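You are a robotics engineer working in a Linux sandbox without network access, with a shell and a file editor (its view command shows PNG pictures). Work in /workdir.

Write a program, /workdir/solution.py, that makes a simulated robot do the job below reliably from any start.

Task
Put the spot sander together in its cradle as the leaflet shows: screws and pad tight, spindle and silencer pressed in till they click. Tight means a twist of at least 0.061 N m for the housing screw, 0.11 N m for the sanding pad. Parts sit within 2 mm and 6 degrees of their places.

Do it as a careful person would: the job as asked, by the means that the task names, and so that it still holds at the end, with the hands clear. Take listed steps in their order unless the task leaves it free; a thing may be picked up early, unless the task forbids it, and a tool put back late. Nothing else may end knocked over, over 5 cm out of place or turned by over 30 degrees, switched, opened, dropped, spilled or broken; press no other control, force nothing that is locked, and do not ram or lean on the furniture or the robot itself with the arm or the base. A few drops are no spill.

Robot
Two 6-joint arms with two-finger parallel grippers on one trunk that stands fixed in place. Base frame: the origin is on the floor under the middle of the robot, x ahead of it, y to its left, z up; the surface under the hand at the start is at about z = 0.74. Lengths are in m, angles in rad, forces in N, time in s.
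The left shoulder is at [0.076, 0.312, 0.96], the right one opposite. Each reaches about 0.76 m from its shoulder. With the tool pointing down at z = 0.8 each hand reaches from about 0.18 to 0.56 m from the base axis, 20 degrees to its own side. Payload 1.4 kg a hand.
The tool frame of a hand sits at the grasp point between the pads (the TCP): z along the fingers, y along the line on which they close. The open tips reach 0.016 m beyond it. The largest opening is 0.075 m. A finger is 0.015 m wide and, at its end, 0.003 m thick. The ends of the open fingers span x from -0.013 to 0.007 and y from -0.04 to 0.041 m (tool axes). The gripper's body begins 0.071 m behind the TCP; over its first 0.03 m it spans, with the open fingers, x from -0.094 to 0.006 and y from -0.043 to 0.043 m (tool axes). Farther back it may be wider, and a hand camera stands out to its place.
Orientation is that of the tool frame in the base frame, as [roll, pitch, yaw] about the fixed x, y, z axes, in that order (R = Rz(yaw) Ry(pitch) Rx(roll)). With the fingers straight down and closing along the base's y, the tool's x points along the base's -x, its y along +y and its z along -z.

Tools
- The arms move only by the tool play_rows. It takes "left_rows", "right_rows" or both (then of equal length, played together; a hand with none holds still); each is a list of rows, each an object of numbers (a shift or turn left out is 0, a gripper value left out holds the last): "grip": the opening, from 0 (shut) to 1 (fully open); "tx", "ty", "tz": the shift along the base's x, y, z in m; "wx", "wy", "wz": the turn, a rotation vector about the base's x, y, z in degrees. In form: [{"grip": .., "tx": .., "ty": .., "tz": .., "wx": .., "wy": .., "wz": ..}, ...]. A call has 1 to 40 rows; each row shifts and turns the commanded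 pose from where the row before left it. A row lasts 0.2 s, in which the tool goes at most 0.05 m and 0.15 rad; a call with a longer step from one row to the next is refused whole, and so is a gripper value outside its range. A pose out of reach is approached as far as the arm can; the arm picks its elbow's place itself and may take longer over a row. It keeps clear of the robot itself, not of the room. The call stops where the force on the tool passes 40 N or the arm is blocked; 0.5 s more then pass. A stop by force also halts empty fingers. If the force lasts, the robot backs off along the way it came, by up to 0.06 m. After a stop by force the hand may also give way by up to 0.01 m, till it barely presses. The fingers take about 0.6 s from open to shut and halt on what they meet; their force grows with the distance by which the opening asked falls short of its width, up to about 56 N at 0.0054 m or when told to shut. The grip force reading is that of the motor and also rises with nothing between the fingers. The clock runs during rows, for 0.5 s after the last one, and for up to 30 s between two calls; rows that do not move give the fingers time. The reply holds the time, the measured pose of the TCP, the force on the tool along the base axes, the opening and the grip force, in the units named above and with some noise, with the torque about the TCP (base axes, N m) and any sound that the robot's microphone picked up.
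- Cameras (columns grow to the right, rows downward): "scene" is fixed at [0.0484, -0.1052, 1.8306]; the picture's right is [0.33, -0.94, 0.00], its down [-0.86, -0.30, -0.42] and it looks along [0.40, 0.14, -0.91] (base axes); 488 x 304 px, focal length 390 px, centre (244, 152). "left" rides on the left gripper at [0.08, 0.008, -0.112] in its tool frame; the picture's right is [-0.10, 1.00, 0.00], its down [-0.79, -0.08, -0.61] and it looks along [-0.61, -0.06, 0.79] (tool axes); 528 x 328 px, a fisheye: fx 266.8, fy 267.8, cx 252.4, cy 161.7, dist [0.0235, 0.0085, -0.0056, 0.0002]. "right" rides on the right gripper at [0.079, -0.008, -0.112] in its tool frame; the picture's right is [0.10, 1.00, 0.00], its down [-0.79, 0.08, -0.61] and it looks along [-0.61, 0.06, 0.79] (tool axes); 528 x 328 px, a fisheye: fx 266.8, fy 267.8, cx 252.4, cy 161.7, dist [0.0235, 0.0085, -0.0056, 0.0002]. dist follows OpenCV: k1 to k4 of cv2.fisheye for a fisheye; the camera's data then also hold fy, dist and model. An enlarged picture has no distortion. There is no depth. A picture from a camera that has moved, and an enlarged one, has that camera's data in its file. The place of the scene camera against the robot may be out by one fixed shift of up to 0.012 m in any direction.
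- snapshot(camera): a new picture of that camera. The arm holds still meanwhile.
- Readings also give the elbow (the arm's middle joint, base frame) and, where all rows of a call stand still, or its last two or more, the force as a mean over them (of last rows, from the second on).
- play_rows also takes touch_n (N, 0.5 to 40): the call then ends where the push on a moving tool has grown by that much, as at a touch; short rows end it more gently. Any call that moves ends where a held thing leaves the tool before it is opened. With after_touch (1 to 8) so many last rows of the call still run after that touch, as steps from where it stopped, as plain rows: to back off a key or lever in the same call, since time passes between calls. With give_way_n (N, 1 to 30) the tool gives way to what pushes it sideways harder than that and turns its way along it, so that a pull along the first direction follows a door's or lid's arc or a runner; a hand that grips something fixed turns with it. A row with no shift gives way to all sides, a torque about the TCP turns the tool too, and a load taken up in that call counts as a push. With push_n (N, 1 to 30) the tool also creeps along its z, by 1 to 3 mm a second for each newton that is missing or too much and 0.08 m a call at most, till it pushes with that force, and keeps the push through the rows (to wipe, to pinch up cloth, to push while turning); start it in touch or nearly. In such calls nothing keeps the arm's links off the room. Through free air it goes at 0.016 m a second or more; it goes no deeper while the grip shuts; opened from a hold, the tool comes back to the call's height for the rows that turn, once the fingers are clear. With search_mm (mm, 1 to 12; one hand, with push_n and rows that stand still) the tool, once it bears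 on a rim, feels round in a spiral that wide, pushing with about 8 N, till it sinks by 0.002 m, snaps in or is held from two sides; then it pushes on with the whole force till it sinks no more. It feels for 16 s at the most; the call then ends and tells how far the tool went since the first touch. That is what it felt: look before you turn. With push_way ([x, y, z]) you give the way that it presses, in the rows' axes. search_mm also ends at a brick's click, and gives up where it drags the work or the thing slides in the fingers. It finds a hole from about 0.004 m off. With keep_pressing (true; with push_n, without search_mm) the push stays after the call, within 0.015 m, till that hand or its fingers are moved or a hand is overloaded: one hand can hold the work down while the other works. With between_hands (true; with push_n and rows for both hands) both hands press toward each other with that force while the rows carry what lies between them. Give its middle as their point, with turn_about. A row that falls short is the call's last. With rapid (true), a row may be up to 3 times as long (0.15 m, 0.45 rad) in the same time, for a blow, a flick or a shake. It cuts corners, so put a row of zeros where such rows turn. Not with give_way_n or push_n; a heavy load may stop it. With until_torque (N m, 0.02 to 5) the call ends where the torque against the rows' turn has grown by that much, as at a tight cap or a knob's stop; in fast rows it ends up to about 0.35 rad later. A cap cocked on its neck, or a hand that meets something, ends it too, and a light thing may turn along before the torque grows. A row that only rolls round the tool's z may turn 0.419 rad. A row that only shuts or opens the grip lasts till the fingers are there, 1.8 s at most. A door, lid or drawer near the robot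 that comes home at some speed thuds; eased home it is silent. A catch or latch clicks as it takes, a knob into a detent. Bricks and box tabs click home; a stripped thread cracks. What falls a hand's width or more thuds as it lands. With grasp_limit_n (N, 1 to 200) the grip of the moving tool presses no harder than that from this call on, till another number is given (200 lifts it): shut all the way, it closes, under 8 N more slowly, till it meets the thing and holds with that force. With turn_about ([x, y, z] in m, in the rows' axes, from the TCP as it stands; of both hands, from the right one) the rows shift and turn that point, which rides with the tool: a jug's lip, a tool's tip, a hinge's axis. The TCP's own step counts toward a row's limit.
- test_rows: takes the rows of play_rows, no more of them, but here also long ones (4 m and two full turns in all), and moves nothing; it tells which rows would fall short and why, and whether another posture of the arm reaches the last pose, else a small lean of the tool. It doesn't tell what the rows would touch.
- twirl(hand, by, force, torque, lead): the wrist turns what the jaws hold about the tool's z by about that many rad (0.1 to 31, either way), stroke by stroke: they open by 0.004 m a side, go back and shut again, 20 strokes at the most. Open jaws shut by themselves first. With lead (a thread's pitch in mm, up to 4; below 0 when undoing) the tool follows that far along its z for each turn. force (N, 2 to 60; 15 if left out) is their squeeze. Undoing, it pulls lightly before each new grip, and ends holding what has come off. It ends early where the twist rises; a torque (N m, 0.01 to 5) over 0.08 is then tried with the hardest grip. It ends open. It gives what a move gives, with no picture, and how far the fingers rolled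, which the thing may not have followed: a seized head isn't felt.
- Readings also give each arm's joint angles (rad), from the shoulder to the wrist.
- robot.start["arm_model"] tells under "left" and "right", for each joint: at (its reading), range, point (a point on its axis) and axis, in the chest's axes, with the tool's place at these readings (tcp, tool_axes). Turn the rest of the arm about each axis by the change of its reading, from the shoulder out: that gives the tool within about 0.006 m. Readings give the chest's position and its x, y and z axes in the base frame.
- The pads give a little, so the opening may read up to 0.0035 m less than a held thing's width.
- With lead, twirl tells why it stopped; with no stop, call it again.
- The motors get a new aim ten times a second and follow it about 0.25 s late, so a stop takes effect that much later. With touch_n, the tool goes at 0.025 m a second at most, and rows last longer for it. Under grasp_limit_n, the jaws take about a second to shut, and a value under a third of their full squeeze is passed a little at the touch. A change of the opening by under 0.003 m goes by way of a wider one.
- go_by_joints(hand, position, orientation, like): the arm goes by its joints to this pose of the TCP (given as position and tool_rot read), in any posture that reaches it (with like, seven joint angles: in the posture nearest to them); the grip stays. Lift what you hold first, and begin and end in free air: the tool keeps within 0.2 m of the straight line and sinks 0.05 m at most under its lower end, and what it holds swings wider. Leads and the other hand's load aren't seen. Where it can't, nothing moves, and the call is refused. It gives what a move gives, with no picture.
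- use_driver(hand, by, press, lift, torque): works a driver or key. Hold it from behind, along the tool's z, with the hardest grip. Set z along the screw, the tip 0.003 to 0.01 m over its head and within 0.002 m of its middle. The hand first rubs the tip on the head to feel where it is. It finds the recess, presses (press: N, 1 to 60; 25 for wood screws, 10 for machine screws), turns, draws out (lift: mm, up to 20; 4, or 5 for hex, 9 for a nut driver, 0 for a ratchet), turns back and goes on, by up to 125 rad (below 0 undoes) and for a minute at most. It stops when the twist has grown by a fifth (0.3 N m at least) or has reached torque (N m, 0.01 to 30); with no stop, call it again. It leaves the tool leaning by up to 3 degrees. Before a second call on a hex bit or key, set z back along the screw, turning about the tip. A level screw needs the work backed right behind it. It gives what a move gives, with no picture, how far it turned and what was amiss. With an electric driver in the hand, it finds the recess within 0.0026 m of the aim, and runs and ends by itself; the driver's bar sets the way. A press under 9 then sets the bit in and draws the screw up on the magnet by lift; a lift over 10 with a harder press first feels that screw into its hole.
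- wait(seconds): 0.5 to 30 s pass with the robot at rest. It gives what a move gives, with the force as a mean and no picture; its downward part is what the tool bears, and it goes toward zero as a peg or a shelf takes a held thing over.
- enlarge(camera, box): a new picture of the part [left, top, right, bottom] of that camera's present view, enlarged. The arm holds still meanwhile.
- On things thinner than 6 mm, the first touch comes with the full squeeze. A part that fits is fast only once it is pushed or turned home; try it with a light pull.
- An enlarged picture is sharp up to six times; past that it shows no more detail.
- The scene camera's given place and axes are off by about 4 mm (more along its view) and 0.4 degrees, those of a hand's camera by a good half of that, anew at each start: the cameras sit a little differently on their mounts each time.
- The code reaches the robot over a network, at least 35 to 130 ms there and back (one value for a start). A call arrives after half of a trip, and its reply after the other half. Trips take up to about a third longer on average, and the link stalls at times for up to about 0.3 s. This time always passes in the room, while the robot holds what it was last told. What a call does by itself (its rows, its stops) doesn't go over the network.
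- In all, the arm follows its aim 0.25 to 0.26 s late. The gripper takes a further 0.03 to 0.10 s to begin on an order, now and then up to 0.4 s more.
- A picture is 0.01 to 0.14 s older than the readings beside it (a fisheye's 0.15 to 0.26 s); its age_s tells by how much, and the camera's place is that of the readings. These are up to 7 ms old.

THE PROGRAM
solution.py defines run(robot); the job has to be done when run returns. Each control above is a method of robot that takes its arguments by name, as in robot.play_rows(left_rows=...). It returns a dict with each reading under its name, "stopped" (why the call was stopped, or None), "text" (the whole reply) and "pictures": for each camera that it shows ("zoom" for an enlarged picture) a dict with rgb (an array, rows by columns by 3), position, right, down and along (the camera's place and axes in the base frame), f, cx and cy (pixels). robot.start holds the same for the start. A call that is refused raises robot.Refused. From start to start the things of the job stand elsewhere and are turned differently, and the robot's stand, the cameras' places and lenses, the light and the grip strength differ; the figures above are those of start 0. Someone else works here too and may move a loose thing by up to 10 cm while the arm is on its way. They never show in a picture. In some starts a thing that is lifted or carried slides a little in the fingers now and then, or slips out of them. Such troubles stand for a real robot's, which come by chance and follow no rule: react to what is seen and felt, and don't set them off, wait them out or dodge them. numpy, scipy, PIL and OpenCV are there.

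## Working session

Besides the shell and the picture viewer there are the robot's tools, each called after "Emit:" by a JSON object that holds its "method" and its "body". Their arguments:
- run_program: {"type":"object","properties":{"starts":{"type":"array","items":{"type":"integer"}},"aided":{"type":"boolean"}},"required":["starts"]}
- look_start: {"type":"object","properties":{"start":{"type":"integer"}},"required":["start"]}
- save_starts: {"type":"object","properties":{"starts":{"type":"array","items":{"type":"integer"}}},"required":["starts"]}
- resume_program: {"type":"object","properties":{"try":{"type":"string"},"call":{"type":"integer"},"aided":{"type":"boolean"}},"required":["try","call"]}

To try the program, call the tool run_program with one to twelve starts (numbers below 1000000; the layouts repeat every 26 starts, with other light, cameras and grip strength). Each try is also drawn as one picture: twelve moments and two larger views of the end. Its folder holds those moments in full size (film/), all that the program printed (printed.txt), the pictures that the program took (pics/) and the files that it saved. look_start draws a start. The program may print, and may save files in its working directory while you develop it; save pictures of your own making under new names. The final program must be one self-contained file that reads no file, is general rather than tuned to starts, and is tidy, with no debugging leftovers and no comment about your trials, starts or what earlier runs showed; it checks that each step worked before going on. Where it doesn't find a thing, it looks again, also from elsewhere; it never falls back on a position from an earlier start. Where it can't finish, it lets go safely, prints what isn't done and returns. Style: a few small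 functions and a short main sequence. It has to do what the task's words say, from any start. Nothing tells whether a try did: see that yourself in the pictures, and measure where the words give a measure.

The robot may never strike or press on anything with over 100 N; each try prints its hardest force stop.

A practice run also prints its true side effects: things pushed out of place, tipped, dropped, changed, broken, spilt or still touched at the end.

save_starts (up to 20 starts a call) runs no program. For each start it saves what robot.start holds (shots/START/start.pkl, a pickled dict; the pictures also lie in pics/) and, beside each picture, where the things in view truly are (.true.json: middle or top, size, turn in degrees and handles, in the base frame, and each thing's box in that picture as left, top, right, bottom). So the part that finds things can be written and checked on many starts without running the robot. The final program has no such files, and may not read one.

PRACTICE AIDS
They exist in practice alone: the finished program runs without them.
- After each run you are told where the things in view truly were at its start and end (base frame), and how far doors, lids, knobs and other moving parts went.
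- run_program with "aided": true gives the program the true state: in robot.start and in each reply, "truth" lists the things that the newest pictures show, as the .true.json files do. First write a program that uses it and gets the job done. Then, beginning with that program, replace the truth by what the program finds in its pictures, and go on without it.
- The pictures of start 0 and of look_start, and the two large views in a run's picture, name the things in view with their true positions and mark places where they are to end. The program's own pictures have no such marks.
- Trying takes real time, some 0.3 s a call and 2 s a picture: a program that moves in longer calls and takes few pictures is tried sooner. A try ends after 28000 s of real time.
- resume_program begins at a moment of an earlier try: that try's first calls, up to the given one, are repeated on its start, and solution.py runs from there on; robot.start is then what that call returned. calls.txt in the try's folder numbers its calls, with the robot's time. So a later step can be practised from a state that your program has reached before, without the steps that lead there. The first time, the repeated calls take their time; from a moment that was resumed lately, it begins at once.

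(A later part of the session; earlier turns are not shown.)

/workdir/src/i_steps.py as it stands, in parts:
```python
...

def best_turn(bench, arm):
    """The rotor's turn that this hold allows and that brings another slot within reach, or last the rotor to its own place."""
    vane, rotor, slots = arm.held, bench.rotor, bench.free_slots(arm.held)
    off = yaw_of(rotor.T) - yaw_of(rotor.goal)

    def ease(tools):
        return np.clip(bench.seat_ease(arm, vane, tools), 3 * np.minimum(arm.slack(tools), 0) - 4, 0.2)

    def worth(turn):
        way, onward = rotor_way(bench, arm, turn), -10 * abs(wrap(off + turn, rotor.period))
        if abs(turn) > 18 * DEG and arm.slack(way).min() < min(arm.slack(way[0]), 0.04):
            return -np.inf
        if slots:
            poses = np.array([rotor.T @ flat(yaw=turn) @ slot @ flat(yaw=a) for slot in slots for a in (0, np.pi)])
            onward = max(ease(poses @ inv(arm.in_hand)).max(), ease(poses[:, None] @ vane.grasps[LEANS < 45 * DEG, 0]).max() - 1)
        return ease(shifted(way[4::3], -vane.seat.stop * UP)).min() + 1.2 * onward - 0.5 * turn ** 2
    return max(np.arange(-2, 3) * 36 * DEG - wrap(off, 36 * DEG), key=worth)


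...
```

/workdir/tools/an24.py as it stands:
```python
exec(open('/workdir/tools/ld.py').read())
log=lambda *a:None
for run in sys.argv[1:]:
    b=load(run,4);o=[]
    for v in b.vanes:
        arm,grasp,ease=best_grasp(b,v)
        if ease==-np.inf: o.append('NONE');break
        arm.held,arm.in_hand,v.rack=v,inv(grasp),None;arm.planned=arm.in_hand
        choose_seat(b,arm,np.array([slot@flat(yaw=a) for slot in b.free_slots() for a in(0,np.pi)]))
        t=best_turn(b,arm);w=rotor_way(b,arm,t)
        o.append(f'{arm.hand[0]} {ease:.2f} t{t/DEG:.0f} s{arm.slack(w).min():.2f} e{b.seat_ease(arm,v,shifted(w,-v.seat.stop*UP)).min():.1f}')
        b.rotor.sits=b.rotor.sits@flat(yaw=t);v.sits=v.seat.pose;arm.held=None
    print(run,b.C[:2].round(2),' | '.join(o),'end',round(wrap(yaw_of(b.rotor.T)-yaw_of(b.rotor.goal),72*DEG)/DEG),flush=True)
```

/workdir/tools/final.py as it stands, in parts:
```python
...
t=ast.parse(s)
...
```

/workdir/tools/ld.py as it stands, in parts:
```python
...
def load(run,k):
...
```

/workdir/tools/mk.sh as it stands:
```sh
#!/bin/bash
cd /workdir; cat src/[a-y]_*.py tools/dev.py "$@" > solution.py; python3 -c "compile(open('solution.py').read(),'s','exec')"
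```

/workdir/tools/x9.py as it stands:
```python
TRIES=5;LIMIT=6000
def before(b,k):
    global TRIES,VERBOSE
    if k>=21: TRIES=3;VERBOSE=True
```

Emit:
{"method": "run_program", "body": {"starts": [20,21,22,23,24,25,27,28,29,32,41,45]}}

```text
start 20: the program crashed; ended at 22 s after 16 calls; force stops 0; side effects: none; picture: runs/026_start20/film.png
truly, at the start (base frame, m): ball bearing middle [0.522, 0.191, 0.744], turned 70.0 degrees; ball bearing middle [0.657, 0.064, 0.744], turned 115.0 degrees; bronze end plate middle [0.397, 0.353, 0.744], turned 18.0 degrees; slotted rotor middle [0.401, 0.168, 0.751], turned 50.0 degrees; motor cylinder middle [0.351, -0.016, 0.75], turned -126.0 degrees; grey end plate middle [0.386, -0.141, 0.744], turned 59.0 degrees; motor housing middle [0.397, -0.4, 0.768], turned -155.0 degrees; housing screw middle [0.485, -0.19, 0.777], turned -90.0 degrees; housing screw middle [0.485, -0.222, 0.777], turned -90.0 degrees; housing screw middle [0.485, -0.254, 0.777], turned -90.0 degrees; sander spindle middle [0.611, -0.136, 0.754], turned -134.0 degrees; exhaust silencer middle [0.485, -0.292, 0.79], turned -90.0 degrees; sanding pad middle [0.59, -0.235, 0.789], turned -90.0 degrees; sander head middle [0.51, -0.029, 0.782], turned -90.0 degrees; tee handle hex key middle [0.589, -0.333, 0.806], turned -90.0 degrees
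truly, at the end (base frame, m): ball bearing middle [0.522, 0.191, 0.744], turned 70.0 degrees; ball bearing middle [0.657, 0.064, 0.744], turned 115.0 degrees; bronze end plate middle [0.397, 0.353, 0.744], turned 18.0 degrees; slotted rotor middle [0.401, 0.168, 0.751], turned 50.0 degrees; motor cylinder middle [0.351, -0.016, 0.75], turned -126.0 degrees; rotor vane middle [0.57, 0.318, 0.757], turned 0.0 degrees; rotor vane middle [0.57, 0.284, 0.757], turned 0.0 degrees; rotor vane middle [0.57, 0.25, 0.757], turned 0.0 degrees; rotor vane middle [0.57, 0.216, 0.757], turned 0.0 degrees; rotor vane middle [0.57, 0.182, 0.757], turned 0.0 degrees; grey end plate middle [0.386, -0.141, 0.744], turned 59.0 degrees; motor housing middle [0.397, -0.4, 0.768], turned -155.0 degrees; housing screw middle [0.485, -0.19, 0.777], turned -90.0 degrees; housing screw middle [0.485, -0.222, 0.777], turned -90.0 degrees; housing screw middle [0.485, -0.254, 0.777], turned -90.0 degrees; sander spindle middle [0.611, -0.136, 0.754], turned -134.0 degrees
Traceback (most recent call last):
  File "solution.py", line 2089, in run
    steps[0][1]()
    ~~~~~~~~~~~^^
  File "solution.py", line 1990, in get_ready
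    survey(bench, bench.racks + tuple(part for part in bench.parts if part.hold and not part.rack))
    ~~~~~~^^^^^^^^^^^^^^^^^^^^^^^^^^^^^^^^^^^^^^^^^^^^^^^^^^^^^^^^^^^^^^^^^^^^^^^^^^^^^^^^^^^^^^^^^
  File "solution.py", line 1962, in survey
    sightings += [(match, thing.shape, T) for match, T in spot(view, group, thing.rests, thing.period, cells)]
                                                          ~~~~^^^^^^^^^^^^^^^^^^^^^^^^^^^^^^^^^^^^^^^^^^^^^^^
  File "solution.py", line 1887, in spot
    found = search(view, group, T, doubt((10, 10, 3 * slack), (slack, slack, 8)), 0.006, period, 0.6)
  File "solution.py", line 643, in search
    found = fit([view], group, best_turn(view, group, found.T, period), cov, (8, 5, 3, 2))
                               ~~~~~~~~~^^^^^^^^^^^^^^^^^^^^^^^^^^^^^^
TypeError: best_turn() takes 2 positional arguments but 4 were given

start 21: the program crashed; ended at 20 s after 16 calls; force stops 0; side effects: none; picture: runs/026_start21/film.png
truly, at the start (base frame, m): ball bearing middle [0.447, 0.207, 0.744], turned -46.0 degrees; ball bearing middle [0.411, -0.205, 0.744], turned 105.0 degrees; bronze end plate middle [0.489, 0.046, 0.744], turned -180.0 degrees; slotted rotor middle [0.349, -0.235, 0.751], turned -144.0 degrees; motor cylinder middle [0.401, -0.104, 0.75], turned 155.0 degrees; grey end plate middle [0.37, -0.316, 0.744], turned -41.0 degrees; motor housing middle [0.353, -0.483, 0.768], turned -104.0 degrees; housing screw middle [0.485, -0.29, 0.777], turned -90.0 degrees; housing screw middle [0.485, -0.322, 0.777], turned -90.0 degrees; housing screw middle [0.485, -0.354, 0.777], turned -90.0 degrees; sander spindle middle [0.364, -0.313, 0.761], turned 103.0 degrees; exhaust silencer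 middle [0.485, -0.392, 0.79], turned -90.0 degrees; sanding pad middle [0.59, -0.335, 0.789], turned -90.0 degrees; tee handle hex key middle [0.589, -0.433, 0.806], turned -90.0 degrees
truly, at the end (base frame, m): ball bearing middle [0.447, 0.207, 0.744], turned -46.0 degrees; ball bearing middle [0.411, -0.205, 0.744], turned 105.0 degrees; bronze end plate middle [0.489, 0.046, 0.744], turned -180.0 degrees; slotted rotor middle [0.349, -0.235, 0.751], turned -144.0 degrees; motor cylinder middle [0.401, -0.104, 0.75], turned 155.0 degrees; rotor vane middle [0.57, 0.218, 0.757], turned 0.0 degrees; rotor vane middle [0.57, 0.184, 0.757], turned 0.0 degrees; rotor vane middle [0.57, 0.15, 0.757], turned 0.0 degrees; rotor vane middle [0.57, 0.116, 0.757], turned 0.0 degrees; rotor vane middle [0.57, 0.082, 0.757], turned 0.0 degrees; grey end plate middle [0.37, -0.316, 0.744], turned -41.0 degrees; motor housing middle [0.353, -0.483, 0.768], turned -104.0 degrees; housing screw middle [0.485, -0.29, 0.777], turned -90.0 degrees; housing screw middle [0.485, -0.322, 0.777], turned -90.0 degrees; housing screw middle [0.485, -0.354, 0.777], turned -90.0 degrees; sander spindle middle [0.364, -0.313, 0.761], turned 103.0 degrees
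Traceback (most recent call last):
  File "solution.py", line 2089, in run
    steps[0][1]()
    ~~~~~~~~~~~^^
  File "solution.py", line 1990, in get_ready
    survey(bench, bench.racks + tuple(part for part in bench.parts if part.hold and not part.rack))
    ~~~~~~^^^^^^^^^^^^^^^^^^^^^^^^^^^^^^^^^^^^^^^^^^^^^^^^^^^^^^^^^^^^^^^^^^^^^^^^^^^^^^^^^^^^^^^^^
  File "solution.py", line 1962, in survey
    sightings += [(match, thing.shape, T) for match, T in spot(view, group, thing.rests, thing.period, cells)]
                                                          ~~~~^^^^^^^^^^^^^^^^^^^^^^^^^^^^^^^^^^^^^^^^^^^^^^^
  File "solution.py", line 1887, in spot
    found = search(view, group, T, doubt((10, 10, 3 * slack), (slack, slack, 8)), 0.006, period, 0.6)
  File "solution.py", line 643, in search
    found = fit([view], group, best_turn(view, group, found.T, period), cov, (8, 5, 3, 2))
                               ~~~~~~~~~^^^^^^^^^^^^^^^^^^^^^^^^^^^^^^
TypeError: best_turn() takes 2 positional arguments but 4 were given

start 22: the program crashed; ended at 20 s after 16 calls; force stops 0; side effects: none; picture: runs/026_start22/film.png
truly, at the start (base frame, m): ball bearing middle [0.509, 0.095, 0.744], turned 62.0 degrees; ball bearing middle [0.424, -0.056, 0.744], turned 178.0 degrees; bronze end plate middle [0.405, 0.117, 0.744], turned 90.0 degrees; slotted rotor middle [0.323, 0.077, 0.751], turned 56.0 degrees; motor cylinder middle [0.61, -0.051, 0.75], turned 158.0 degrees; grey end plate middle [0.381, -0.267, 0.744], turned -88.0 degrees; motor housing middle [0.404, -0.162, 0.768], turned -160.0 degrees; housing screw middle [0.485, -0.24, 0.777], turned -90.0 degrees; housing screw middle [0.485, -0.272, 0.777], turned -90.0 degrees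; housing screw middle [0.485, -0.304, 0.777], turned -90.0 degrees; sander spindle middle [0.591, -0.195, 0.754], turned 12.0 degrees; exhaust silencer middle [0.485, -0.342, 0.79], turned -90.0 degrees; sanding pad middle [0.59, -0.285, 0.789], turned -90.0 degrees; tee handle hex key middle [0.589, -0.383, 0.806], turned -90.0 degrees; sander head middle [0.51, -0.079, 0.782], turned -90.0 degrees
truly, at the end (base frame, m): ball bearing middle [0.509, 0.095, 0.744], turned 62.0 degrees; ball bearing middle [0.424, -0.056, 0.744], turned 178.0 degrees; bronze end plate middle [0.405, 0.117, 0.744], turned 90.0 degrees; slotted rotor middle [0.323, 0.077, 0.751], turned 56.0 degrees; motor cylinder middle [0.61, -0.051, 0.75], turned 158.0 degrees; rotor vane middle [0.57, 0.268, 0.757], turned 0.0 degrees; rotor vane middle [0.57, 0.234, 0.757], turned 0.0 degrees; rotor vane middle [0.57, 0.2, 0.757], turned 0.0 degrees; rotor vane middle [0.57, 0.166, 0.757], turned 0.0 degrees; rotor vane middle [0.57, 0.132, 0.757], turned 0.0 degrees; grey end plate middle [0.381, -0.267, 0.744], turned -88.0 degrees; motor housing middle [0.404, -0.162, 0.768], turned -160.0 degrees; housing screw middle [0.485, -0.24, 0.777], turned -90.0 degrees; housing screw middle [0.485, -0.272, 0.777], turned -90.0 degrees; housing screw middle [0.485, -0.304, 0.777], turned -90.0 degrees; sander spindle middle [0.591, -0.195, 0.754], turned 12.0 degrees
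Traceback (most recent call last):
  File "solution.py", line 2089, in run
    steps[0][1]()
    ~~~~~~~~~~~^^
  File "solution.py", line 1990, in get_ready
    survey(bench, bench.racks + tuple(part for part in bench.parts if part.hold and not part.rack))
    ~~~~~~^^^^^^^^^^^^^^^^^^^^^^^^^^^^^^^^^^^^^^^^^^^^^^^^^^^^^^^^^^^^^^^^^^^^^^^^^^^^^^^^^^^^^^^^^
  File "solution.py", line 1962, in survey
    sightings += [(match, thing.shape, T) for match, T in spot(view, group, thing.rests, thing.period, cells)]
                                                          ~~~~^^^^^^^^^^^^^^^^^^^^^^^^^^^^^^^^^^^^^^^^^^^^^^^
  File "solution.py", line 1887, in spot
    found = search(view, group, T, doubt((10, 10, 3 * slack), (slack, slack, 8)), 0.006, period, 0.6)
  File "solution.py", line 643, in search
    found = fit([view], group, best_turn(view, group, found.T, period), cov, (8, 5, 3, 2))
                               ~~~~~~~~~^^^^^^^^^^^^^^^^^^^^^^^^^^^^^^
TypeError: best_turn() takes 2 positional arguments but 4 were given

start 23: the program crashed; ended at 28 s after 24 calls; force stops 0; side effects: none; picture: runs/026_start23/film.png
truly, at the start (base frame, m): ball bearing middle [0.418, -0.026, 0.744], turned -169.0 degrees; ball bearing middle [0.593, -0.03, 0.744], turned 70.0 degrees; bronze end plate middle [0.474, 0.347, 0.744], turned 177.0 degrees; slotted rotor middle [0.358, 0.138, 0.751], turned 144.0 degrees; motor cylinder middle [0.517, 0.248, 0.75], turned -25.0 degrees; rotor vane middle [0.57, 0.318, 0.757], turned 0.0 degrees; rotor vane middle [0.57, 0.284, 0.757], turned 0.0 degrees; rotor vane middle [0.57, 0.25, 0.757], turned 0.0 degrees; grey end plate middle [0.387, -0.209, 0.744], turned 11.0 degrees; motor housing middle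 [0.598, -0.431, 0.768], turned -129.0 degrees; housing screw middle [0.485, -0.19, 0.777], turned -90.0 degrees; housing screw middle [0.485, -0.222, 0.777], turned -90.0 degrees; housing screw middle [0.485, -0.254, 0.777], turned -90.0 degrees; sander spindle middle [0.62, -0.131, 0.754], turned -9.0 degrees; exhaust silencer middle [0.485, -0.292, 0.79], turned -90.0 degrees; sanding pad middle [0.59, -0.235, 0.789], turned -90.0 degrees
truly, at the end (base frame, m): ball bearing middle [0.418, -0.026, 0.744], turned -169.0 degrees; ball bearing middle [0.593, -0.03, 0.744], turned 70.0 degrees; bronze end plate middle [0.474, 0.347, 0.744], turned 177.0 degrees; slotted rotor middle [0.358, 0.138, 0.751], turned 144.0 degrees; motor cylinder middle [0.517, 0.248, 0.75], turned -25.0 degrees; rotor vane middle [0.57, 0.318, 0.757], turned 0.0 degrees; rotor vane middle [0.57, 0.284, 0.757], turned 0.0 degrees; rotor vane middle [0.57, 0.25, 0.757], turned 0.0 degrees; rotor vane middle [0.57, 0.216, 0.757], turned 0.0 degrees; rotor vane middle [0.57, 0.182, 0.757], turned 0.0 degrees; grey end plate middle [0.387, -0.209, 0.744], turned 11.0 degrees; motor housing middle [0.598, -0.431, 0.768], turned -129.0 degrees; housing screw middle [0.485, -0.19, 0.777], turned -90.0 degrees; housing screw middle [0.485, -0.222, 0.777], turned -90.0 degrees; housing screw middle [0.485, -0.254, 0.777], turned -90.0 degrees; sander spindle middle [0.62, -0.131, 0.754], turned -9.0 degrees
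Traceback (most recent call last):
  File "solution.py", line 2089, in run
    steps[0][1]()
    ~~~~~~~~~~~^^
  File "solution.py", line 1990, in get_ready
    survey(bench, bench.racks + tuple(part for part in bench.parts if part.hold and not part.rack))
    ~~~~~~^^^^^^^^^^^^^^^^^^^^^^^^^^^^^^^^^^^^^^^^^^^^^^^^^^^^^^^^^^^^^^^^^^^^^^^^^^^^^^^^^^^^^^^^^
  File "solution.py", line 1962, in survey
    sightings += [(match, thing.shape, T) for match, T in spot(view, group, thing.rests, thing.period, cells)]
                                                          ~~~~^^^^^^^^^^^^^^^^^^^^^^^^^^^^^^^^^^^^^^^^^^^^^^^
  File "solution.py", line 1887, in spot
    found = search(view, group, T, doubt((10, 10, 3 * slack), (slack, slack, 8)), 0.006, period, 0.6)
  File "solution.py", line 643, in search
    found = fit([view], group, best_turn(view, group, found.T, period), cov, (8, 5, 3, 2))
                               ~~~~~~~~~^^^^^^^^^^^^^^^^^^^^^^^^^^^^^^
TypeError: best_turn() takes 2 positional arguments but 4 were given

start 24: the program crashed; ended at 20 s after 16 calls; force stops 0; side effects: none; picture: runs/026_start24/film.png
truly, at the start (base frame, m): ball bearing middle [0.367, 0.011, 0.744], turned 143.0 degrees; ball bearing middle [0.64, 0.065, 0.744], turned 162.0 degrees; bronze end plate middle [0.651, 0.295, 0.744], turned -175.0 degrees; slotted rotor middle [0.42, 0.072, 0.751], turned 58.0 degrees; motor cylinder middle [0.437, 0.246, 0.75], turned 41.0 degrees; grey end plate middle [0.357, -0.208, 0.744], turned -73.0 degrees; motor housing middle [0.385, -0.379, 0.768], turned 67.0 degrees; housing screw middle [0.485, -0.24, 0.777], turned -90.0 degrees; housing screw middle [0.485, -0.272, 0.777], turned -90.0 degrees;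 housing screw middle [0.485, -0.304, 0.777], turned -90.0 degrees; sander spindle middle [0.61, -0.219, 0.754], turned -129.0 degrees; exhaust silencer middle [0.485, -0.342, 0.79], turned -90.0 degrees; sanding pad middle [0.59, -0.285, 0.789], turned -90.0 degrees; tee handle hex key middle [0.589, -0.383, 0.806], turned -90.0 degrees
truly, at the end (base frame, m): ball bearing middle [0.367, 0.011, 0.744], turned 143.0 degrees; ball bearing middle [0.64, 0.065, 0.744], turned 162.0 degrees; bronze end plate middle [0.651, 0.295, 0.744], turned -175.0 degrees; slotted rotor middle [0.42, 0.072, 0.751], turned 58.0 degrees; motor cylinder middle [0.437, 0.246, 0.75], turned 41.0 degrees; rotor vane middle [0.57, 0.268, 0.757], turned 0.0 degrees; rotor vane middle [0.57, 0.234, 0.757], turned 0.0 degrees; rotor vane middle [0.57, 0.2, 0.757], turned 0.0 degrees; rotor vane middle [0.57, 0.166, 0.757], turned 0.0 degrees; rotor vane middle [0.57, 0.132, 0.757], turned 0.0 degrees; grey end plate middle [0.357, -0.208, 0.744], turned -73.0 degrees; motor housing middle [0.385, -0.379, 0.768], turned 67.0 degrees; housing screw middle [0.485, -0.24, 0.777], turned -90.0 degrees; housing screw middle [0.485, -0.272, 0.777], turned -90.0 degrees; housing screw middle [0.485, -0.304, 0.777], turned -90.0 degrees; sander spindle middle [0.61, -0.219, 0.754], turned -129.0 degrees
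Traceback (most recent call last):
  File "solution.py", line 2089, in run
    steps[0][1]()
    ~~~~~~~~~~~^^
  File "solution.py", line 1990, in get_ready
    survey(bench, bench.racks + tuple(part for part in bench.parts if part.hold and not part.rack))
    ~~~~~~^^^^^^^^^^^^^^^^^^^^^^^^^^^^^^^^^^^^^^^^^^^^^^^^^^^^^^^^^^^^^^^^^^^^^^^^^^^^^^^^^^^^^^^^^
  File "solution.py", line 1962, in survey
    sightings += [(match, thing.shape, T) for match, T in spot(view, group, thing.rests, thing.period, cells)]
                                                          ~~~~^^^^^^^^^^^^^^^^^^^^^^^^^^^^^^^^^^^^^^^^^^^^^^^
  File "solution.py", line 1887, in spot
    found = search(view, group, T, doubt((10, 10, 3 * slack), (slack, slack, 8)), 0.006, period, 0.6)
  File "solution.py", line 643, in search
    found = fit([view], group, best_turn(view, group, found.T, period), cov, (8, 5, 3, 2))
                               ~~~~~~~~~^^^^^^^^^^^^^^^^^^^^^^^^^^^^^^
TypeError: best_turn() takes 2 positional arguments but 4 were given

start 25: the program crashed; ended at 20 s after 16 calls; force stops 0; side effects: none; picture: runs/026_start25/film.png
truly, at the start (base frame, m): ball bearing middle [0.616, 0.32, 0.744], turned -180.0 degrees; ball bearing middle [0.377, -0.128, 0.744], turned 42.0 degrees; bronze end plate middle [0.364, 0.195, 0.744], turned -133.0 degrees; slotted rotor middle [0.378, 0.079, 0.751], turned -78.0 degrees; motor cylinder middle [0.758, 0.262, 0.75], turned -164.0 degrees; grey end plate middle [0.42, -0.024, 0.744], turned -168.0 degrees; motor housing middle [0.359, -0.329, 0.768], turned 87.0 degrees; housing screw middle [0.485, -0.19, 0.777], turned -90.0 degrees; housing screw middle [0.485, -0.222, 0.777], turned -90.0 degrees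; housing screw middle [0.485, -0.254, 0.777], turned -90.0 degrees; sander spindle middle [0.6, -0.089, 0.754], turned 170.0 degrees; exhaust silencer middle [0.485, -0.292, 0.79], turned -90.0 degrees; sanding pad middle [0.59, -0.235, 0.789], turned -90.0 degrees; tee handle hex key middle [0.589, -0.333, 0.806], turned -90.0 degrees
truly, at the end (base frame, m): ball bearing middle [0.616, 0.32, 0.744], turned -180.0 degrees; ball bearing middle [0.377, -0.128, 0.744], turned 42.0 degrees; bronze end plate middle [0.364, 0.195, 0.744], turned -133.0 degrees; slotted rotor middle [0.378, 0.079, 0.751], turned -78.0 degrees; motor cylinder middle [0.758, 0.262, 0.75], turned -164.0 degrees; rotor vane middle [0.57, 0.318, 0.757], turned 0.0 degrees; rotor vane middle [0.57, 0.284, 0.757], turned 0.0 degrees; rotor vane middle [0.57, 0.25, 0.757], turned 0.0 degrees; rotor vane middle [0.57, 0.216, 0.757], turned 0.0 degrees; rotor vane middle [0.57, 0.182, 0.757], turned 0.0 degrees; grey end plate middle [0.42, -0.024, 0.744], turned -168.0 degrees; motor housing middle [0.359, -0.329, 0.768], turned 87.0 degrees; housing screw middle [0.485, -0.19, 0.777], turned -90.0 degrees; housing screw middle [0.485, -0.222, 0.777], turned -90.0 degrees; housing screw middle [0.485, -0.254, 0.777], turned -90.0 degrees; sander spindle middle [0.6, -0.089, 0.754], turned 170.0 degrees
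Traceback (most recent call last):
  File "solution.py", line 2089, in run
    steps[0][1]()
    ~~~~~~~~~~~^^
  File "solution.py", line 1990, in get_ready
    survey(bench, bench.racks + tuple(part for part in bench.parts if part.hold and not part.rack))
    ~~~~~~^^^^^^^^^^^^^^^^^^^^^^^^^^^^^^^^^^^^^^^^^^^^^^^^^^^^^^^^^^^^^^^^^^^^^^^^^^^^^^^^^^^^^^^^^
  File "solution.py", line 1962, in survey
    sightings += [(match, thing.shape, T) for match, T in spot(view, group, thing.rests, thing.period, cells)]
                                                          ~~~~^^^^^^^^^^^^^^^^^^^^^^^^^^^^^^^^^^^^^^^^^^^^^^^
  File "solution.py", line 1887, in spot
    found = search(view, group, T, doubt((10, 10, 3 * slack), (slack, slack, 8)), 0.006, period, 0.6)
  File "solution.py", line 643, in search
    found = fit([view], group, best_turn(view, group, found.T, period), cov, (8, 5, 3, 2))
                               ~~~~~~~~~^^^^^^^^^^^^^^^^^^^^^^^^^^^^^^
TypeError: best_turn() takes 2 positional arguments but 4 were given

start 27: the program crashed; ended at 21 s after 16 calls; force stops 0; side effects: none; picture: runs/026_start27/film.png
truly, at the start (base frame, m): ball bearing middle [0.318, -0.036, 0.744], turned 178.0 degrees; ball bearing middle [0.61, -0.177, 0.744], turned 131.0 degrees; bronze end plate middle [0.44, 0.127, 0.744], turned -71.0 degrees; slotted rotor middle [0.542, 0.079, 0.751], turned 165.0 degrees; motor cylinder middle [0.382, 0.037, 0.75], turned 103.0 degrees; grey end plate middle [0.334, -0.308, 0.744], turned -66.0 degrees; motor housing middle [0.386, -0.437, 0.768], turned -148.0 degrees; housing screw middle [0.485, -0.24, 0.777], turned -90.0 degrees; housing screw middle [0.485, -0.272, 0.777], turned -90.0 degrees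; housing screw middle [0.485, -0.304, 0.777], turned -90.0 degrees; sander spindle middle [0.404, -0.309, 0.754], turned 175.0 degrees; exhaust silencer middle [0.485, -0.342, 0.79], turned -90.0 degrees; sanding pad middle [0.59, -0.285, 0.789], turned -90.0 degrees; tee handle hex key middle [0.589, -0.383, 0.806], turned -90.0 degrees
truly, at the end (base frame, m): ball bearing middle [0.318, -0.036, 0.744], turned 178.0 degrees; ball bearing middle [0.61, -0.177, 0.744], turned 131.0 degrees; bronze end plate middle [0.44, 0.127, 0.744], turned -71.0 degrees; slotted rotor middle [0.542, 0.079, 0.751], turned 165.0 degrees; motor cylinder middle [0.382, 0.037, 0.75], turned 103.0 degrees; rotor vane middle [0.57, 0.268, 0.757], turned 0.0 degrees; rotor vane middle [0.57, 0.234, 0.757], turned 0.0 degrees; rotor vane middle [0.57, 0.2, 0.757], turned 0.0 degrees; rotor vane middle [0.57, 0.166, 0.757], turned 0.0 degrees; rotor vane middle [0.57, 0.132, 0.757], turned 0.0 degrees; grey end plate middle [0.334, -0.308, 0.744], turned -66.0 degrees; motor housing middle [0.386, -0.437, 0.768], turned -148.0 degrees; housing screw middle [0.485, -0.24, 0.777], turned -90.0 degrees; housing screw middle [0.485, -0.272, 0.777], turned -90.0 degrees; housing screw middle [0.485, -0.304, 0.777], turned -90.0 degrees; sander spindle middle [0.404, -0.309, 0.754], turned 175.0 degrees
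Traceback (most recent call last):
  File "solution.py", line 2089, in run
    steps[0][1]()
    ~~~~~~~~~~~^^
  File "solution.py", line 1990, in get_ready
    survey(bench, bench.racks + tuple(part for part in bench.parts if part.hold and not part.rack))
    ~~~~~~^^^^^^^^^^^^^^^^^^^^^^^^^^^^^^^^^^^^^^^^^^^^^^^^^^^^^^^^^^^^^^^^^^^^^^^^^^^^^^^^^^^^^^^^^
  File "solution.py", line 1962, in survey
    sightings += [(match, thing.shape, T) for match, T in spot(view, group, thing.rests, thing.period, cells)]
                                                          ~~~~^^^^^^^^^^^^^^^^^^^^^^^^^^^^^^^^^^^^^^^^^^^^^^^
  File "solution.py", line 1887, in spot
    found = search(view, group, T, doubt((10, 10, 3 * slack), (slack, slack, 8)), 0.006, period, 0.6)
  File "solution.py", line 643, in search
    found = fit([view], group, best_turn(view, group, found.T, period), cov, (8, 5, 3, 2))
                               ~~~~~~~~~^^^^^^^^^^^^^^^^^^^^^^^^^^^^^^
TypeError: best_turn() takes 2 positional arguments but 4 were given

start 28: the program crashed; ended at 20 s after 16 calls; force stops 0; side effects: none; picture: runs/026_start28/film.png
truly, at the start (base frame, m): ball bearing middle [0.384, 0.149, 0.744], turned 22.0 degrees; ball bearing middle [0.322, 0.05, 0.744], turned 34.0 degrees; bronze end plate middle [0.403, 0.0, 0.744], turned -16.0 degrees; slotted rotor middle [0.466, 0.149, 0.751], turned 128.0 degrees; motor cylinder middle [0.456, 0.368, 0.75], turned -48.0 degrees; rotor vane middle [0.57, 0.318, 0.757], turned 0.0 degrees; rotor vane middle [0.57, 0.284, 0.757], turned 0.0 degrees; grey end plate middle [0.552, -0.167, 0.744], turned -174.0 degrees; motor housing middle [0.426, -0.434, 0.768], turned 37.0 degrees; housing screw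 middle [0.485, -0.19, 0.777], turned -90.0 degrees; housing screw middle [0.485, -0.222, 0.777], turned -90.0 degrees; housing screw middle [0.485, -0.254, 0.777], turned -90.0 degrees; sander spindle middle [0.574, -0.38, 0.754], turned 58.0 degrees; exhaust silencer middle [0.485, -0.292, 0.79], turned -90.0 degrees; sanding pad middle [0.59, -0.235, 0.789], turned -90.0 degrees; sander head middle [0.51, -0.029, 0.782], turned -90.0 degrees
truly, at the end (base frame, m): ball bearing middle [0.384, 0.149, 0.744], turned 22.0 degrees; ball bearing middle [0.322, 0.05, 0.744], turned 34.0 degrees; bronze end plate middle [0.403, 0.0, 0.744], turned -16.0 degrees; slotted rotor middle [0.466, 0.149, 0.751], turned 128.0 degrees; motor cylinder middle [0.456, 0.368, 0.75], turned -48.0 degrees; rotor vane middle [0.57, 0.318, 0.757], turned 0.0 degrees; rotor vane middle [0.57, 0.284, 0.757], turned 0.0 degrees; rotor vane middle [0.57, 0.25, 0.757], turned 0.0 degrees; rotor vane middle [0.57, 0.216, 0.757], turned 0.0 degrees; rotor vane middle [0.57, 0.182, 0.757], turned 0.0 degrees; grey end plate middle [0.552, -0.167, 0.744], turned -174.0 degrees; motor housing middle [0.426, -0.434, 0.768], turned 37.0 degrees; housing screw middle [0.485, -0.19, 0.777], turned -90.0 degrees; housing screw middle [0.485, -0.222, 0.777], turned -90.0 degrees; housing screw middle [0.485, -0.254, 0.777], turned -90.0 degrees; sander spindle middle [0.574, -0.38, 0.754], turned 58.0 degrees
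Traceback (most recent call last):
  File "solution.py", line 2089, in run
    steps[0][1]()
    ~~~~~~~~~~~^^
  File "solution.py", line 1990, in get_ready
    survey(bench, bench.racks + tuple(part for part in bench.parts if part.hold and not part.rack))
    ~~~~~~^^^^^^^^^^^^^^^^^^^^^^^^^^^^^^^^^^^^^^^^^^^^^^^^^^^^^^^^^^^^^^^^^^^^^^^^^^^^^^^^^^^^^^^^^
  File "solution.py", line 1962, in survey
    sightings += [(match, thing.shape, T) for match, T in spot(view, group, thing.rests, thing.period, cells)]
                                                          ~~~~^^^^^^^^^^^^^^^^^^^^^^^^^^^^^^^^^^^^^^^^^^^^^^^
  File "solution.py", line 1887, in spot
    found = search(view, group, T, doubt((10, 10, 3 * slack), (slack, slack, 8)), 0.006, period, 0.6)
  File "solution.py", line 643, in search
    found = fit([view], group, best_turn(view, group, found.T, period), cov, (8, 5, 3, 2))
                               ~~~~~~~~~^^^^^^^^^^^^^^^^^^^^^^^^^^^^^^
TypeError: best_turn() takes 2 positional arguments but 4 were given

start 29: the program crashed; ended at 19 s after 16 calls; force stops 0; side effects: none; picture: runs/026_start29/film.png
truly, at the start (base frame, m): ball bearing middle [0.4, 0.205, 0.744], turned -166.0 degrees; ball bearing middle [0.564, -0.148, 0.744], turned 95.0 degrees; bronze end plate middle [0.616, 0.037, 0.744], turned -45.0 degrees; slotted rotor middle [0.666, 0.262, 0.751], turned 34.0 degrees; motor cylinder middle [0.397, 0.04, 0.75], turned 126.0 degrees; grey end plate middle [0.346, -0.063, 0.744], turned 153.0 degrees; motor housing middle [0.404, -0.375, 0.768], turned -102.0 degrees; housing screw middle [0.485, -0.19, 0.777], turned -90.0 degrees; housing screw middle [0.485, -0.222, 0.777], turned -90.0 degrees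; housing screw middle [0.485, -0.254, 0.777], turned -90.0 degrees; sander spindle middle [0.375, -0.206, 0.754], turned -162.0 degrees; exhaust silencer middle [0.485, -0.292, 0.79], turned -90.0 degrees; sanding pad middle [0.59, -0.235, 0.789], turned -90.0 degrees; tee handle hex key middle [0.589, -0.333, 0.806], turned -90.0 degrees
truly, at the end (base frame, m): ball bearing middle [0.4, 0.205, 0.744], turned -166.0 degrees; ball bearing middle [0.564, -0.148, 0.744], turned 95.0 degrees; bronze end plate middle [0.616, 0.037, 0.744], turned -45.0 degrees; slotted rotor middle [0.666, 0.262, 0.751], turned 34.0 degrees; motor cylinder middle [0.397, 0.04, 0.75], turned 126.0 degrees; rotor vane middle [0.57, 0.318, 0.757], turned 0.0 degrees; rotor vane middle [0.57, 0.284, 0.757], turned 0.0 degrees; rotor vane middle [0.57, 0.25, 0.757], turned 0.0 degrees; rotor vane middle [0.57, 0.216, 0.757], turned 0.0 degrees; rotor vane middle [0.57, 0.182, 0.757], turned 0.0 degrees; grey end plate middle [0.346, -0.063, 0.744], turned 153.0 degrees; motor housing middle [0.404, -0.375, 0.768], turned -102.0 degrees; housing screw middle [0.485, -0.19, 0.777], turned -90.0 degrees; housing screw middle [0.485, -0.222, 0.777], turned -90.0 degrees; housing screw middle [0.485, -0.254, 0.777], turned -90.0 degrees; sander spindle middle [0.375, -0.206, 0.754], turned -162.0 degrees
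Traceback (most recent call last):
  File "solution.py", line 2089, in run
    steps[0][1]()
    ~~~~~~~~~~~^^
  File "solution.py", line 1990, in get_ready
    survey(bench, bench.racks + tuple(part for part in bench.parts if part.hold and not part.rack))
    ~~~~~~^^^^^^^^^^^^^^^^^^^^^^^^^^^^^^^^^^^^^^^^^^^^^^^^^^^^^^^^^^^^^^^^^^^^^^^^^^^^^^^^^^^^^^^^^
  File "solution.py", line 1962, in survey
    sightings += [(match, thing.shape, T) for match, T in spot(view, group, thing.rests, thing.period, cells)]
                                                          ~~~~^^^^^^^^^^^^^^^^^^^^^^^^^^^^^^^^^^^^^^^^^^^^^^^
  File "solution.py", line 1887, in spot
    found = search(view, group, T, doubt((10, 10, 3 * slack), (slack, slack, 8)), 0.006, period, 0.6)
  File "solution.py", line 643, in search
    found = fit([view], group, best_turn(view, group, found.T, period), cov, (8, 5, 3, 2))
                               ~~~~~~~~~^^^^^^^^^^^^^^^^^^^^^^^^^^^^^^
TypeError: best_turn() takes 2 positional arguments but 4 were given

start 32: the program crashed; ended at 21 s after 16 calls; force stops 0; side effects: none; picture: runs/026_start32/film.png
truly, at the start (base frame, m): ball bearing middle [0.307, -0.05, 0.744], turned 9.0 degrees; ball bearing middle [0.369, 0.117, 0.744], turned 178.0 degrees; bronze end plate middle [0.62, 0.051, 0.744], turned 0.0 degrees; slotted rotor middle [0.599, -0.164, 0.751], turned 111.0 degrees; motor cylinder middle [0.445, 0.167, 0.75], turned 27.0 degrees; rotor vane middle [0.57, 0.218, 0.757], turned 0.0 degrees; grey end plate middle [0.399, -0.277, 0.744], turned 62.0 degrees; motor housing middle [0.381, -0.534, 0.768], turned -76.0 degrees; housing screw middle [0.485, -0.29, 0.777], turned -90.0 degrees; housing screw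 middle [0.485, -0.322, 0.777], turned -90.0 degrees; housing screw middle [0.485, -0.354, 0.777], turned -90.0 degrees; sander spindle middle [0.322, -0.427, 0.754], turned -42.0 degrees; exhaust silencer middle [0.485, -0.392, 0.79], turned -90.0 degrees; sanding pad middle [0.59, -0.335, 0.789], turned -90.0 degrees; tee handle hex key middle [0.589, -0.433, 0.806], turned -90.0 degrees
truly, at the end (base frame, m): ball bearing middle [0.307, -0.05, 0.744], turned 9.0 degrees; ball bearing middle [0.369, 0.117, 0.744], turned 178.0 degrees; bronze end plate middle [0.62, 0.051, 0.744], turned 0.0 degrees; slotted rotor middle [0.599, -0.164, 0.751], turned 111.0 degrees; motor cylinder middle [0.445, 0.167, 0.75], turned 27.0 degrees; rotor vane middle [0.57, 0.218, 0.757], turned 0.0 degrees; rotor vane middle [0.57, 0.184, 0.757], turned 0.0 degrees; rotor vane middle [0.57, 0.15, 0.757], turned 0.0 degrees; rotor vane middle [0.57, 0.116, 0.757], turned 0.0 degrees; rotor vane middle [0.57, 0.082, 0.757], turned 0.0 degrees; grey end plate middle [0.399, -0.277, 0.744], turned 62.0 degrees; motor housing middle [0.381, -0.534, 0.768], turned -76.0 degrees; housing screw middle [0.485, -0.29, 0.777], turned -90.0 degrees; housing screw middle [0.485, -0.322, 0.777], turned -90.0 degrees; housing screw middle [0.485, -0.354, 0.777], turned -90.0 degrees; sander spindle middle [0.322, -0.427, 0.754], turned -42.0 degrees
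Traceback (most recent call last):
  File "solution.py", line 2089, in run
    steps[0][1]()
    ~~~~~~~~~~~^^
  File "solution.py", line 1990, in get_ready
    survey(bench, bench.racks + tuple(part for part in bench.parts if part.hold and not part.rack))
    ~~~~~~^^^^^^^^^^^^^^^^^^^^^^^^^^^^^^^^^^^^^^^^^^^^^^^^^^^^^^^^^^^^^^^^^^^^^^^^^^^^^^^^^^^^^^^^^
  File "solution.py", line 1962, in survey
    sightings += [(match, thing.shape, T) for match, T in spot(view, group, thing.rests, thing.period, cells)]
                                                          ~~~~^^^^^^^^^^^^^^^^^^^^^^^^^^^^^^^^^^^^^^^^^^^^^^^
  File "solution.py", line 1887, in spot
    found = search(view, group, T, doubt((10, 10, 3 * slack), (slack, slack, 8)), 0.006, period, 0.6)
  File "solution.py", line 643, in search
    found = fit([view], group, best_turn(view, group, found.T, period), cov, (8, 5, 3, 2))
                               ~~~~~~~~~^^^^^^^^^^^^^^^^^^^^^^^^^^^^^^
TypeError: best_turn() takes 2 positional arguments but 4 were given

start 41: the program crashed; ended at 20 s after 16 calls; force stops 0; side effects: none; picture: runs/026_start41/film.png
truly, at the start (base frame, m): ball bearing middle [0.501, 0.24, 0.744], turned 160.0 degrees; ball bearing middle [0.424, -0.242, 0.744], turned -125.0 degrees; bronze end plate middle [0.409, 0.086, 0.744], turned 169.0 degrees; slotted rotor middle [0.517, 0.059, 0.751], turned 56.0 degrees; motor cylinder middle [0.415, -0.138, 0.75], turned 38.0 degrees; grey end plate middle [0.329, -0.133, 0.744], turned 96.0 degrees; motor housing middle [0.373, -0.416, 0.768], turned 88.0 degrees; housing screw middle [0.485, -0.29, 0.777], turned -90.0 degrees; housing screw middle [0.485, -0.322, 0.777], turned -90.0 degrees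; housing screw middle [0.485, -0.354, 0.777], turned -90.0 degrees; sander spindle middle [0.395, -0.556, 0.754], turned 45.0 degrees; exhaust silencer middle [0.485, -0.392, 0.79], turned -90.0 degrees; sanding pad middle [0.59, -0.335, 0.789], turned -90.0 degrees; sander head middle [0.51, -0.129, 0.782], turned -90.0 degrees; tee handle hex key middle [0.589, -0.433, 0.806], turned -90.0 degrees
truly, at the end (base frame, m): ball bearing middle [0.501, 0.24, 0.744], turned 160.0 degrees; ball bearing middle [0.424, -0.242, 0.744], turned -125.0 degrees; bronze end plate middle [0.409, 0.086, 0.744], turned 169.0 degrees; slotted rotor middle [0.517, 0.059, 0.751], turned 56.0 degrees; motor cylinder middle [0.415, -0.138, 0.75], turned 38.0 degrees; rotor vane middle [0.57, 0.218, 0.757], turned 0.0 degrees; rotor vane middle [0.57, 0.184, 0.757], turned 0.0 degrees; rotor vane middle [0.57, 0.15, 0.757], turned 0.0 degrees; rotor vane middle [0.57, 0.116, 0.757], turned 0.0 degrees; rotor vane middle [0.57, 0.082, 0.757], turned 0.0 degrees; grey end plate middle [0.329, -0.133, 0.744], turned 96.0 degrees; motor housing middle [0.373, -0.416, 0.768], turned 88.0 degrees; housing screw middle [0.485, -0.29, 0.777], turned -90.0 degrees; housing screw middle [0.485, -0.322, 0.777], turned -90.0 degrees; housing screw middle [0.485, -0.354, 0.777], turned -90.0 degrees; sander spindle middle [0.395, -0.556, 0.754], turned 45.0 degrees
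Traceback (most recent call last):
  File "solution.py", line 2089, in run
    steps[0][1]()
    ~~~~~~~~~~~^^
  File "solution.py", line 1990, in get_ready
    survey(bench, bench.racks + tuple(part for part in bench.parts if part.hold and not part.rack))
    ~~~~~~^^^^^^^^^^^^^^^^^^^^^^^^^^^^^^^^^^^^^^^^^^^^^^^^^^^^^^^^^^^^^^^^^^^^^^^^^^^^^^^^^^^^^^^^^
  File "solution.py", line 1962, in survey
    sightings += [(match, thing.shape, T) for match, T in spot(view, group, thing.rests, thing.period, cells)]
                                                          ~~~~^^^^^^^^^^^^^^^^^^^^^^^^^^^^^^^^^^^^^^^^^^^^^^^
  File "solution.py", line 1887, in spot
    found = search(view, group, T, doubt((10, 10, 3 * slack), (slack, slack, 8)), 0.006, period, 0.6)
  File "solution.py", line 643, in search
    found = fit([view], group, best_turn(view, group, found.T, period), cov, (8, 5, 3, 2))
                               ~~~~~~~~~^^^^^^^^^^^^^^^^^^^^^^^^^^^^^^
TypeError: best_turn() takes 2 positional arguments but 4 were given

start 45: the program crashed; ended at 30 s after 24 calls; force stops 0; side effects: none; picture: runs/026_start45/film.png
truly, at the start (base frame, m): ball bearing middle [0.573, 0.178, 0.744], turned -4.0 degrees; ball bearing middle [0.281, -0.225, 0.744], turned 81.0 degrees; bronze end plate middle [0.4, 0.157, 0.744], turned -83.0 degrees; slotted rotor middle [0.278, -0.032, 0.751], turned 176.0 degrees; motor cylinder middle [0.47, 0.256, 0.75], turned -88.0 degrees; grey end plate middle [0.553, -0.237, 0.744], turned -87.0 degrees; motor housing middle [0.316, -0.517, 0.768], turned -25.0 degrees; housing screw middle [0.435, -0.34, 0.777], turned -90.0 degrees; housing screw middle [0.435, -0.372, 0.777], turned -90.0 degrees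; housing screw middle [0.435, -0.404, 0.777], turned -90.0 degrees; sander spindle middle [0.312, -0.315, 0.754], turned -160.0 degrees; exhaust silencer middle [0.435, -0.442, 0.79], turned -90.0 degrees; sanding pad middle [0.54, -0.385, 0.789], turned -90.0 degrees; sander head middle [0.46, -0.179, 0.782], turned -90.0 degrees; tee handle hex key middle [0.539, -0.483, 0.806], turned -90.0 degrees
truly, at the end (base frame, m): ball bearing middle [0.573, 0.178, 0.744], turned -4.0 degrees; ball bearing middle [0.281, -0.225, 0.744], turned 81.0 degrees; bronze end plate middle [0.4, 0.157, 0.744], turned -83.0 degrees; slotted rotor middle [0.278, -0.032, 0.751], turned 176.0 degrees; motor cylinder middle [0.47, 0.256, 0.75], turned -88.0 degrees; rotor vane middle [0.52, 0.168, 0.757], turned 0.0 degrees; rotor vane middle [0.52, 0.134, 0.757], turned 0.0 degrees; rotor vane middle [0.52, 0.1, 0.757], turned 0.0 degrees; rotor vane middle [0.52, 0.066, 0.757], turned 0.0 degrees; rotor vane middle [0.52, 0.032, 0.757], turned 0.0 degrees; grey end plate middle [0.553, -0.237, 0.744], turned -87.0 degrees; motor housing middle [0.316, -0.517, 0.768], turned -25.0 degrees; housing screw middle [0.435, -0.34, 0.777], turned -90.0 degrees; housing screw middle [0.435, -0.372, 0.777], turned -90.0 degrees; housing screw middle [0.435, -0.404, 0.777], turned -90.0 degrees; sander spindle middle [0.312, -0.315, 0.754], turned -160.0 degrees
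Traceback (most recent call last):
  File "solution.py", line 2089, in run
    steps[0][1]()
    ~~~~~~~~~~~^^
  File "solution.py", line 1990, in get_ready
    survey(bench, bench.racks + tuple(part for part in bench.parts if part.hold and not part.rack))
    ~~~~~~^^^^^^^^^^^^^^^^^^^^^^^^^^^^^^^^^^^^^^^^^^^^^^^^^^^^^^^^^^^^^^^^^^^^^^^^^^^^^^^^^^^^^^^^^
  File "solution.py", line 1962, in survey
    sightings += [(match, thing.shape, T) for match, T in spot(view, group, thing.rests, thing.period, cells)]
                                                          ~~~~^^^^^^^^^^^^^^^^^^^^^^^^^^^^^^^^^^^^^^^^^^^^^^^
  File "solution.py", line 1887, in spot
    found = search(view, group, T, doubt((10, 10, 3 * slack), (slack, slack, 8)), 0.006, period, 0.6)
  File "solution.py", line 643, in search
    found = fit([view], group, best_turn(view, group, found.T, period), cov, (8, 5, 3, 2))
                               ~~~~~~~~~^^^^^^^^^^^^^^^^^^^^^^^^^^^^^^
TypeError: best_turn() takes 2 positional arguments but 4 were given
```

```bash
cd /workdir; sed -i 's/best_turn(bench, arm)/rotor_turn(bench, arm)/' src/i_steps.py; sed -i 's/best_turn(b,arm)/rotor_turn(b,arm)/' tools/an24.py; cat >> tools/final.py <<'E'
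names=collections.Counter([n.name for n in t.body if isinstance(n,(ast.FunctionDef,ast.ClassDef))]+[x.id for n in t.body if isinstance(n,ast.Assign) for x in ast.walk(n.targets[0]) if isinstance(x,ast.Name)])
print('DUPLICATES',[k for k,v in names.items() if v>1])
F={n.name:n.args for n in t.body if isinstance(n,ast.FunctionDef)}
for n in ast.walk(t):
    if isinstance(n,ast.Call) and isinstance(n.func,ast.Name) and n.func.id in F and not any(isinstance(a,ast.Starred) for a in n.args):
        a=F[n.func.id];k=len(n.args)+len(n.keywords)
        if (len(n.args)>len(a.args) and not a.vararg) or k<len(a.args)-len(a.defaults): print('ARITY',n.func.id,n.lineno)
E
python3 tools/final.py
```

```text
unused def run
undefined set()
2093 lines, longest 143
DUPLICATES []
```

Emit:
{"method": "save_starts", "body": {"starts": [20,21,22,23,24,25]}}

```text
shots/20: start.pkl, pics/000_scene.true.json, pics/000_right.true.json, pics/000_left.true.json
shots/21: start.pkl, pics/000_scene.true.json, pics/000_right.true.json, pics/000_left.true.json
shots/22: start.pkl, pics/000_scene.true.json, pics/000_right.true.json, pics/000_left.true.json
shots/23: start.pkl, pics/000_scene.true.json, pics/000_right.true.json, pics/000_left.true.json
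shots/24: start.pkl, pics/000_scene.true.json, pics/000_right.true.json, pics/000_left.true.json
shots/25: start.pkl, pics/000_scene.true.json, pics/000_right.true.json, pics/000_left.true.json
```

```bash
cd /workdir; tools/mk.sh tools/x9.py; cat tools/lays.py | cut -c1-200; ls runs/026_start21/pics | tr '\n' ' '; python3 - <<'E'
import json
from PIL import Image
t=json.load(open('/workdir/shots/21/pics/000_scene.true.json'))
t=t if isinstance(t,list) else t.get('things',t)
for x in t:
    if 'spindle' in str(x) or 'grey' in str(x): print(x)
E
```

```text
import json,glob,numpy as np
def layout(st):
    out=[]
    for f in sorted(glob.glob(f'/workdir/shots/{st}/pics/*.true.json')):
        for x in json.load(open(f))['things']:
            if not any(y['name']==x['name'] and np.allclose(y['centre'],x['centre']) for y in out): out.append(x)
    return out
CR={6:(.51,-.09),15:(.51,-.09),1:(.51,-.04),4:(.51,-.04),8:(.51,-.04),14:(.51,-.04),5:(.51,.06),7:(.51,.11),19:(.46,-.14)}
def cradle_at(st): return CR.get(st,(.51,.01))
000_left.json 000_left.png 000_right.json 000_right.png 000_scene.json 000_scene.png 001_zoom.json 001_zoom.png 003_zoom.json 003_zoom.png 006_zoom.json 006_zoom.png 008_zoom.json 008_zoom.png 012_zoom.json 012_zoom.png 016_zoom.json 016_zoom.png 017_zoom.json 017_zoom.png 018_zoom.json 018_zoom.png 019_zoom.json 019_zoom.png {'name': 'grey end plate', 'centre': [0.37, -0.316, 0.744], 'size': [0.056, 0.056, 0.008], 'yaw': -41.0, 'tilt': 0, 'foot_top_z': [0.74, 0.748], 'box': [288, 204, 305, 221]}
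{'name': 'sander spindle', 'centre': [0.364, -0.313, 0.761], 'size': [0.04, 0.04, 0.076], 'yaw': 103.0, 'tilt': 73, 'foot_top_z': [0.73, 0.791], 'box': [288, 199, 307, 223]}
```

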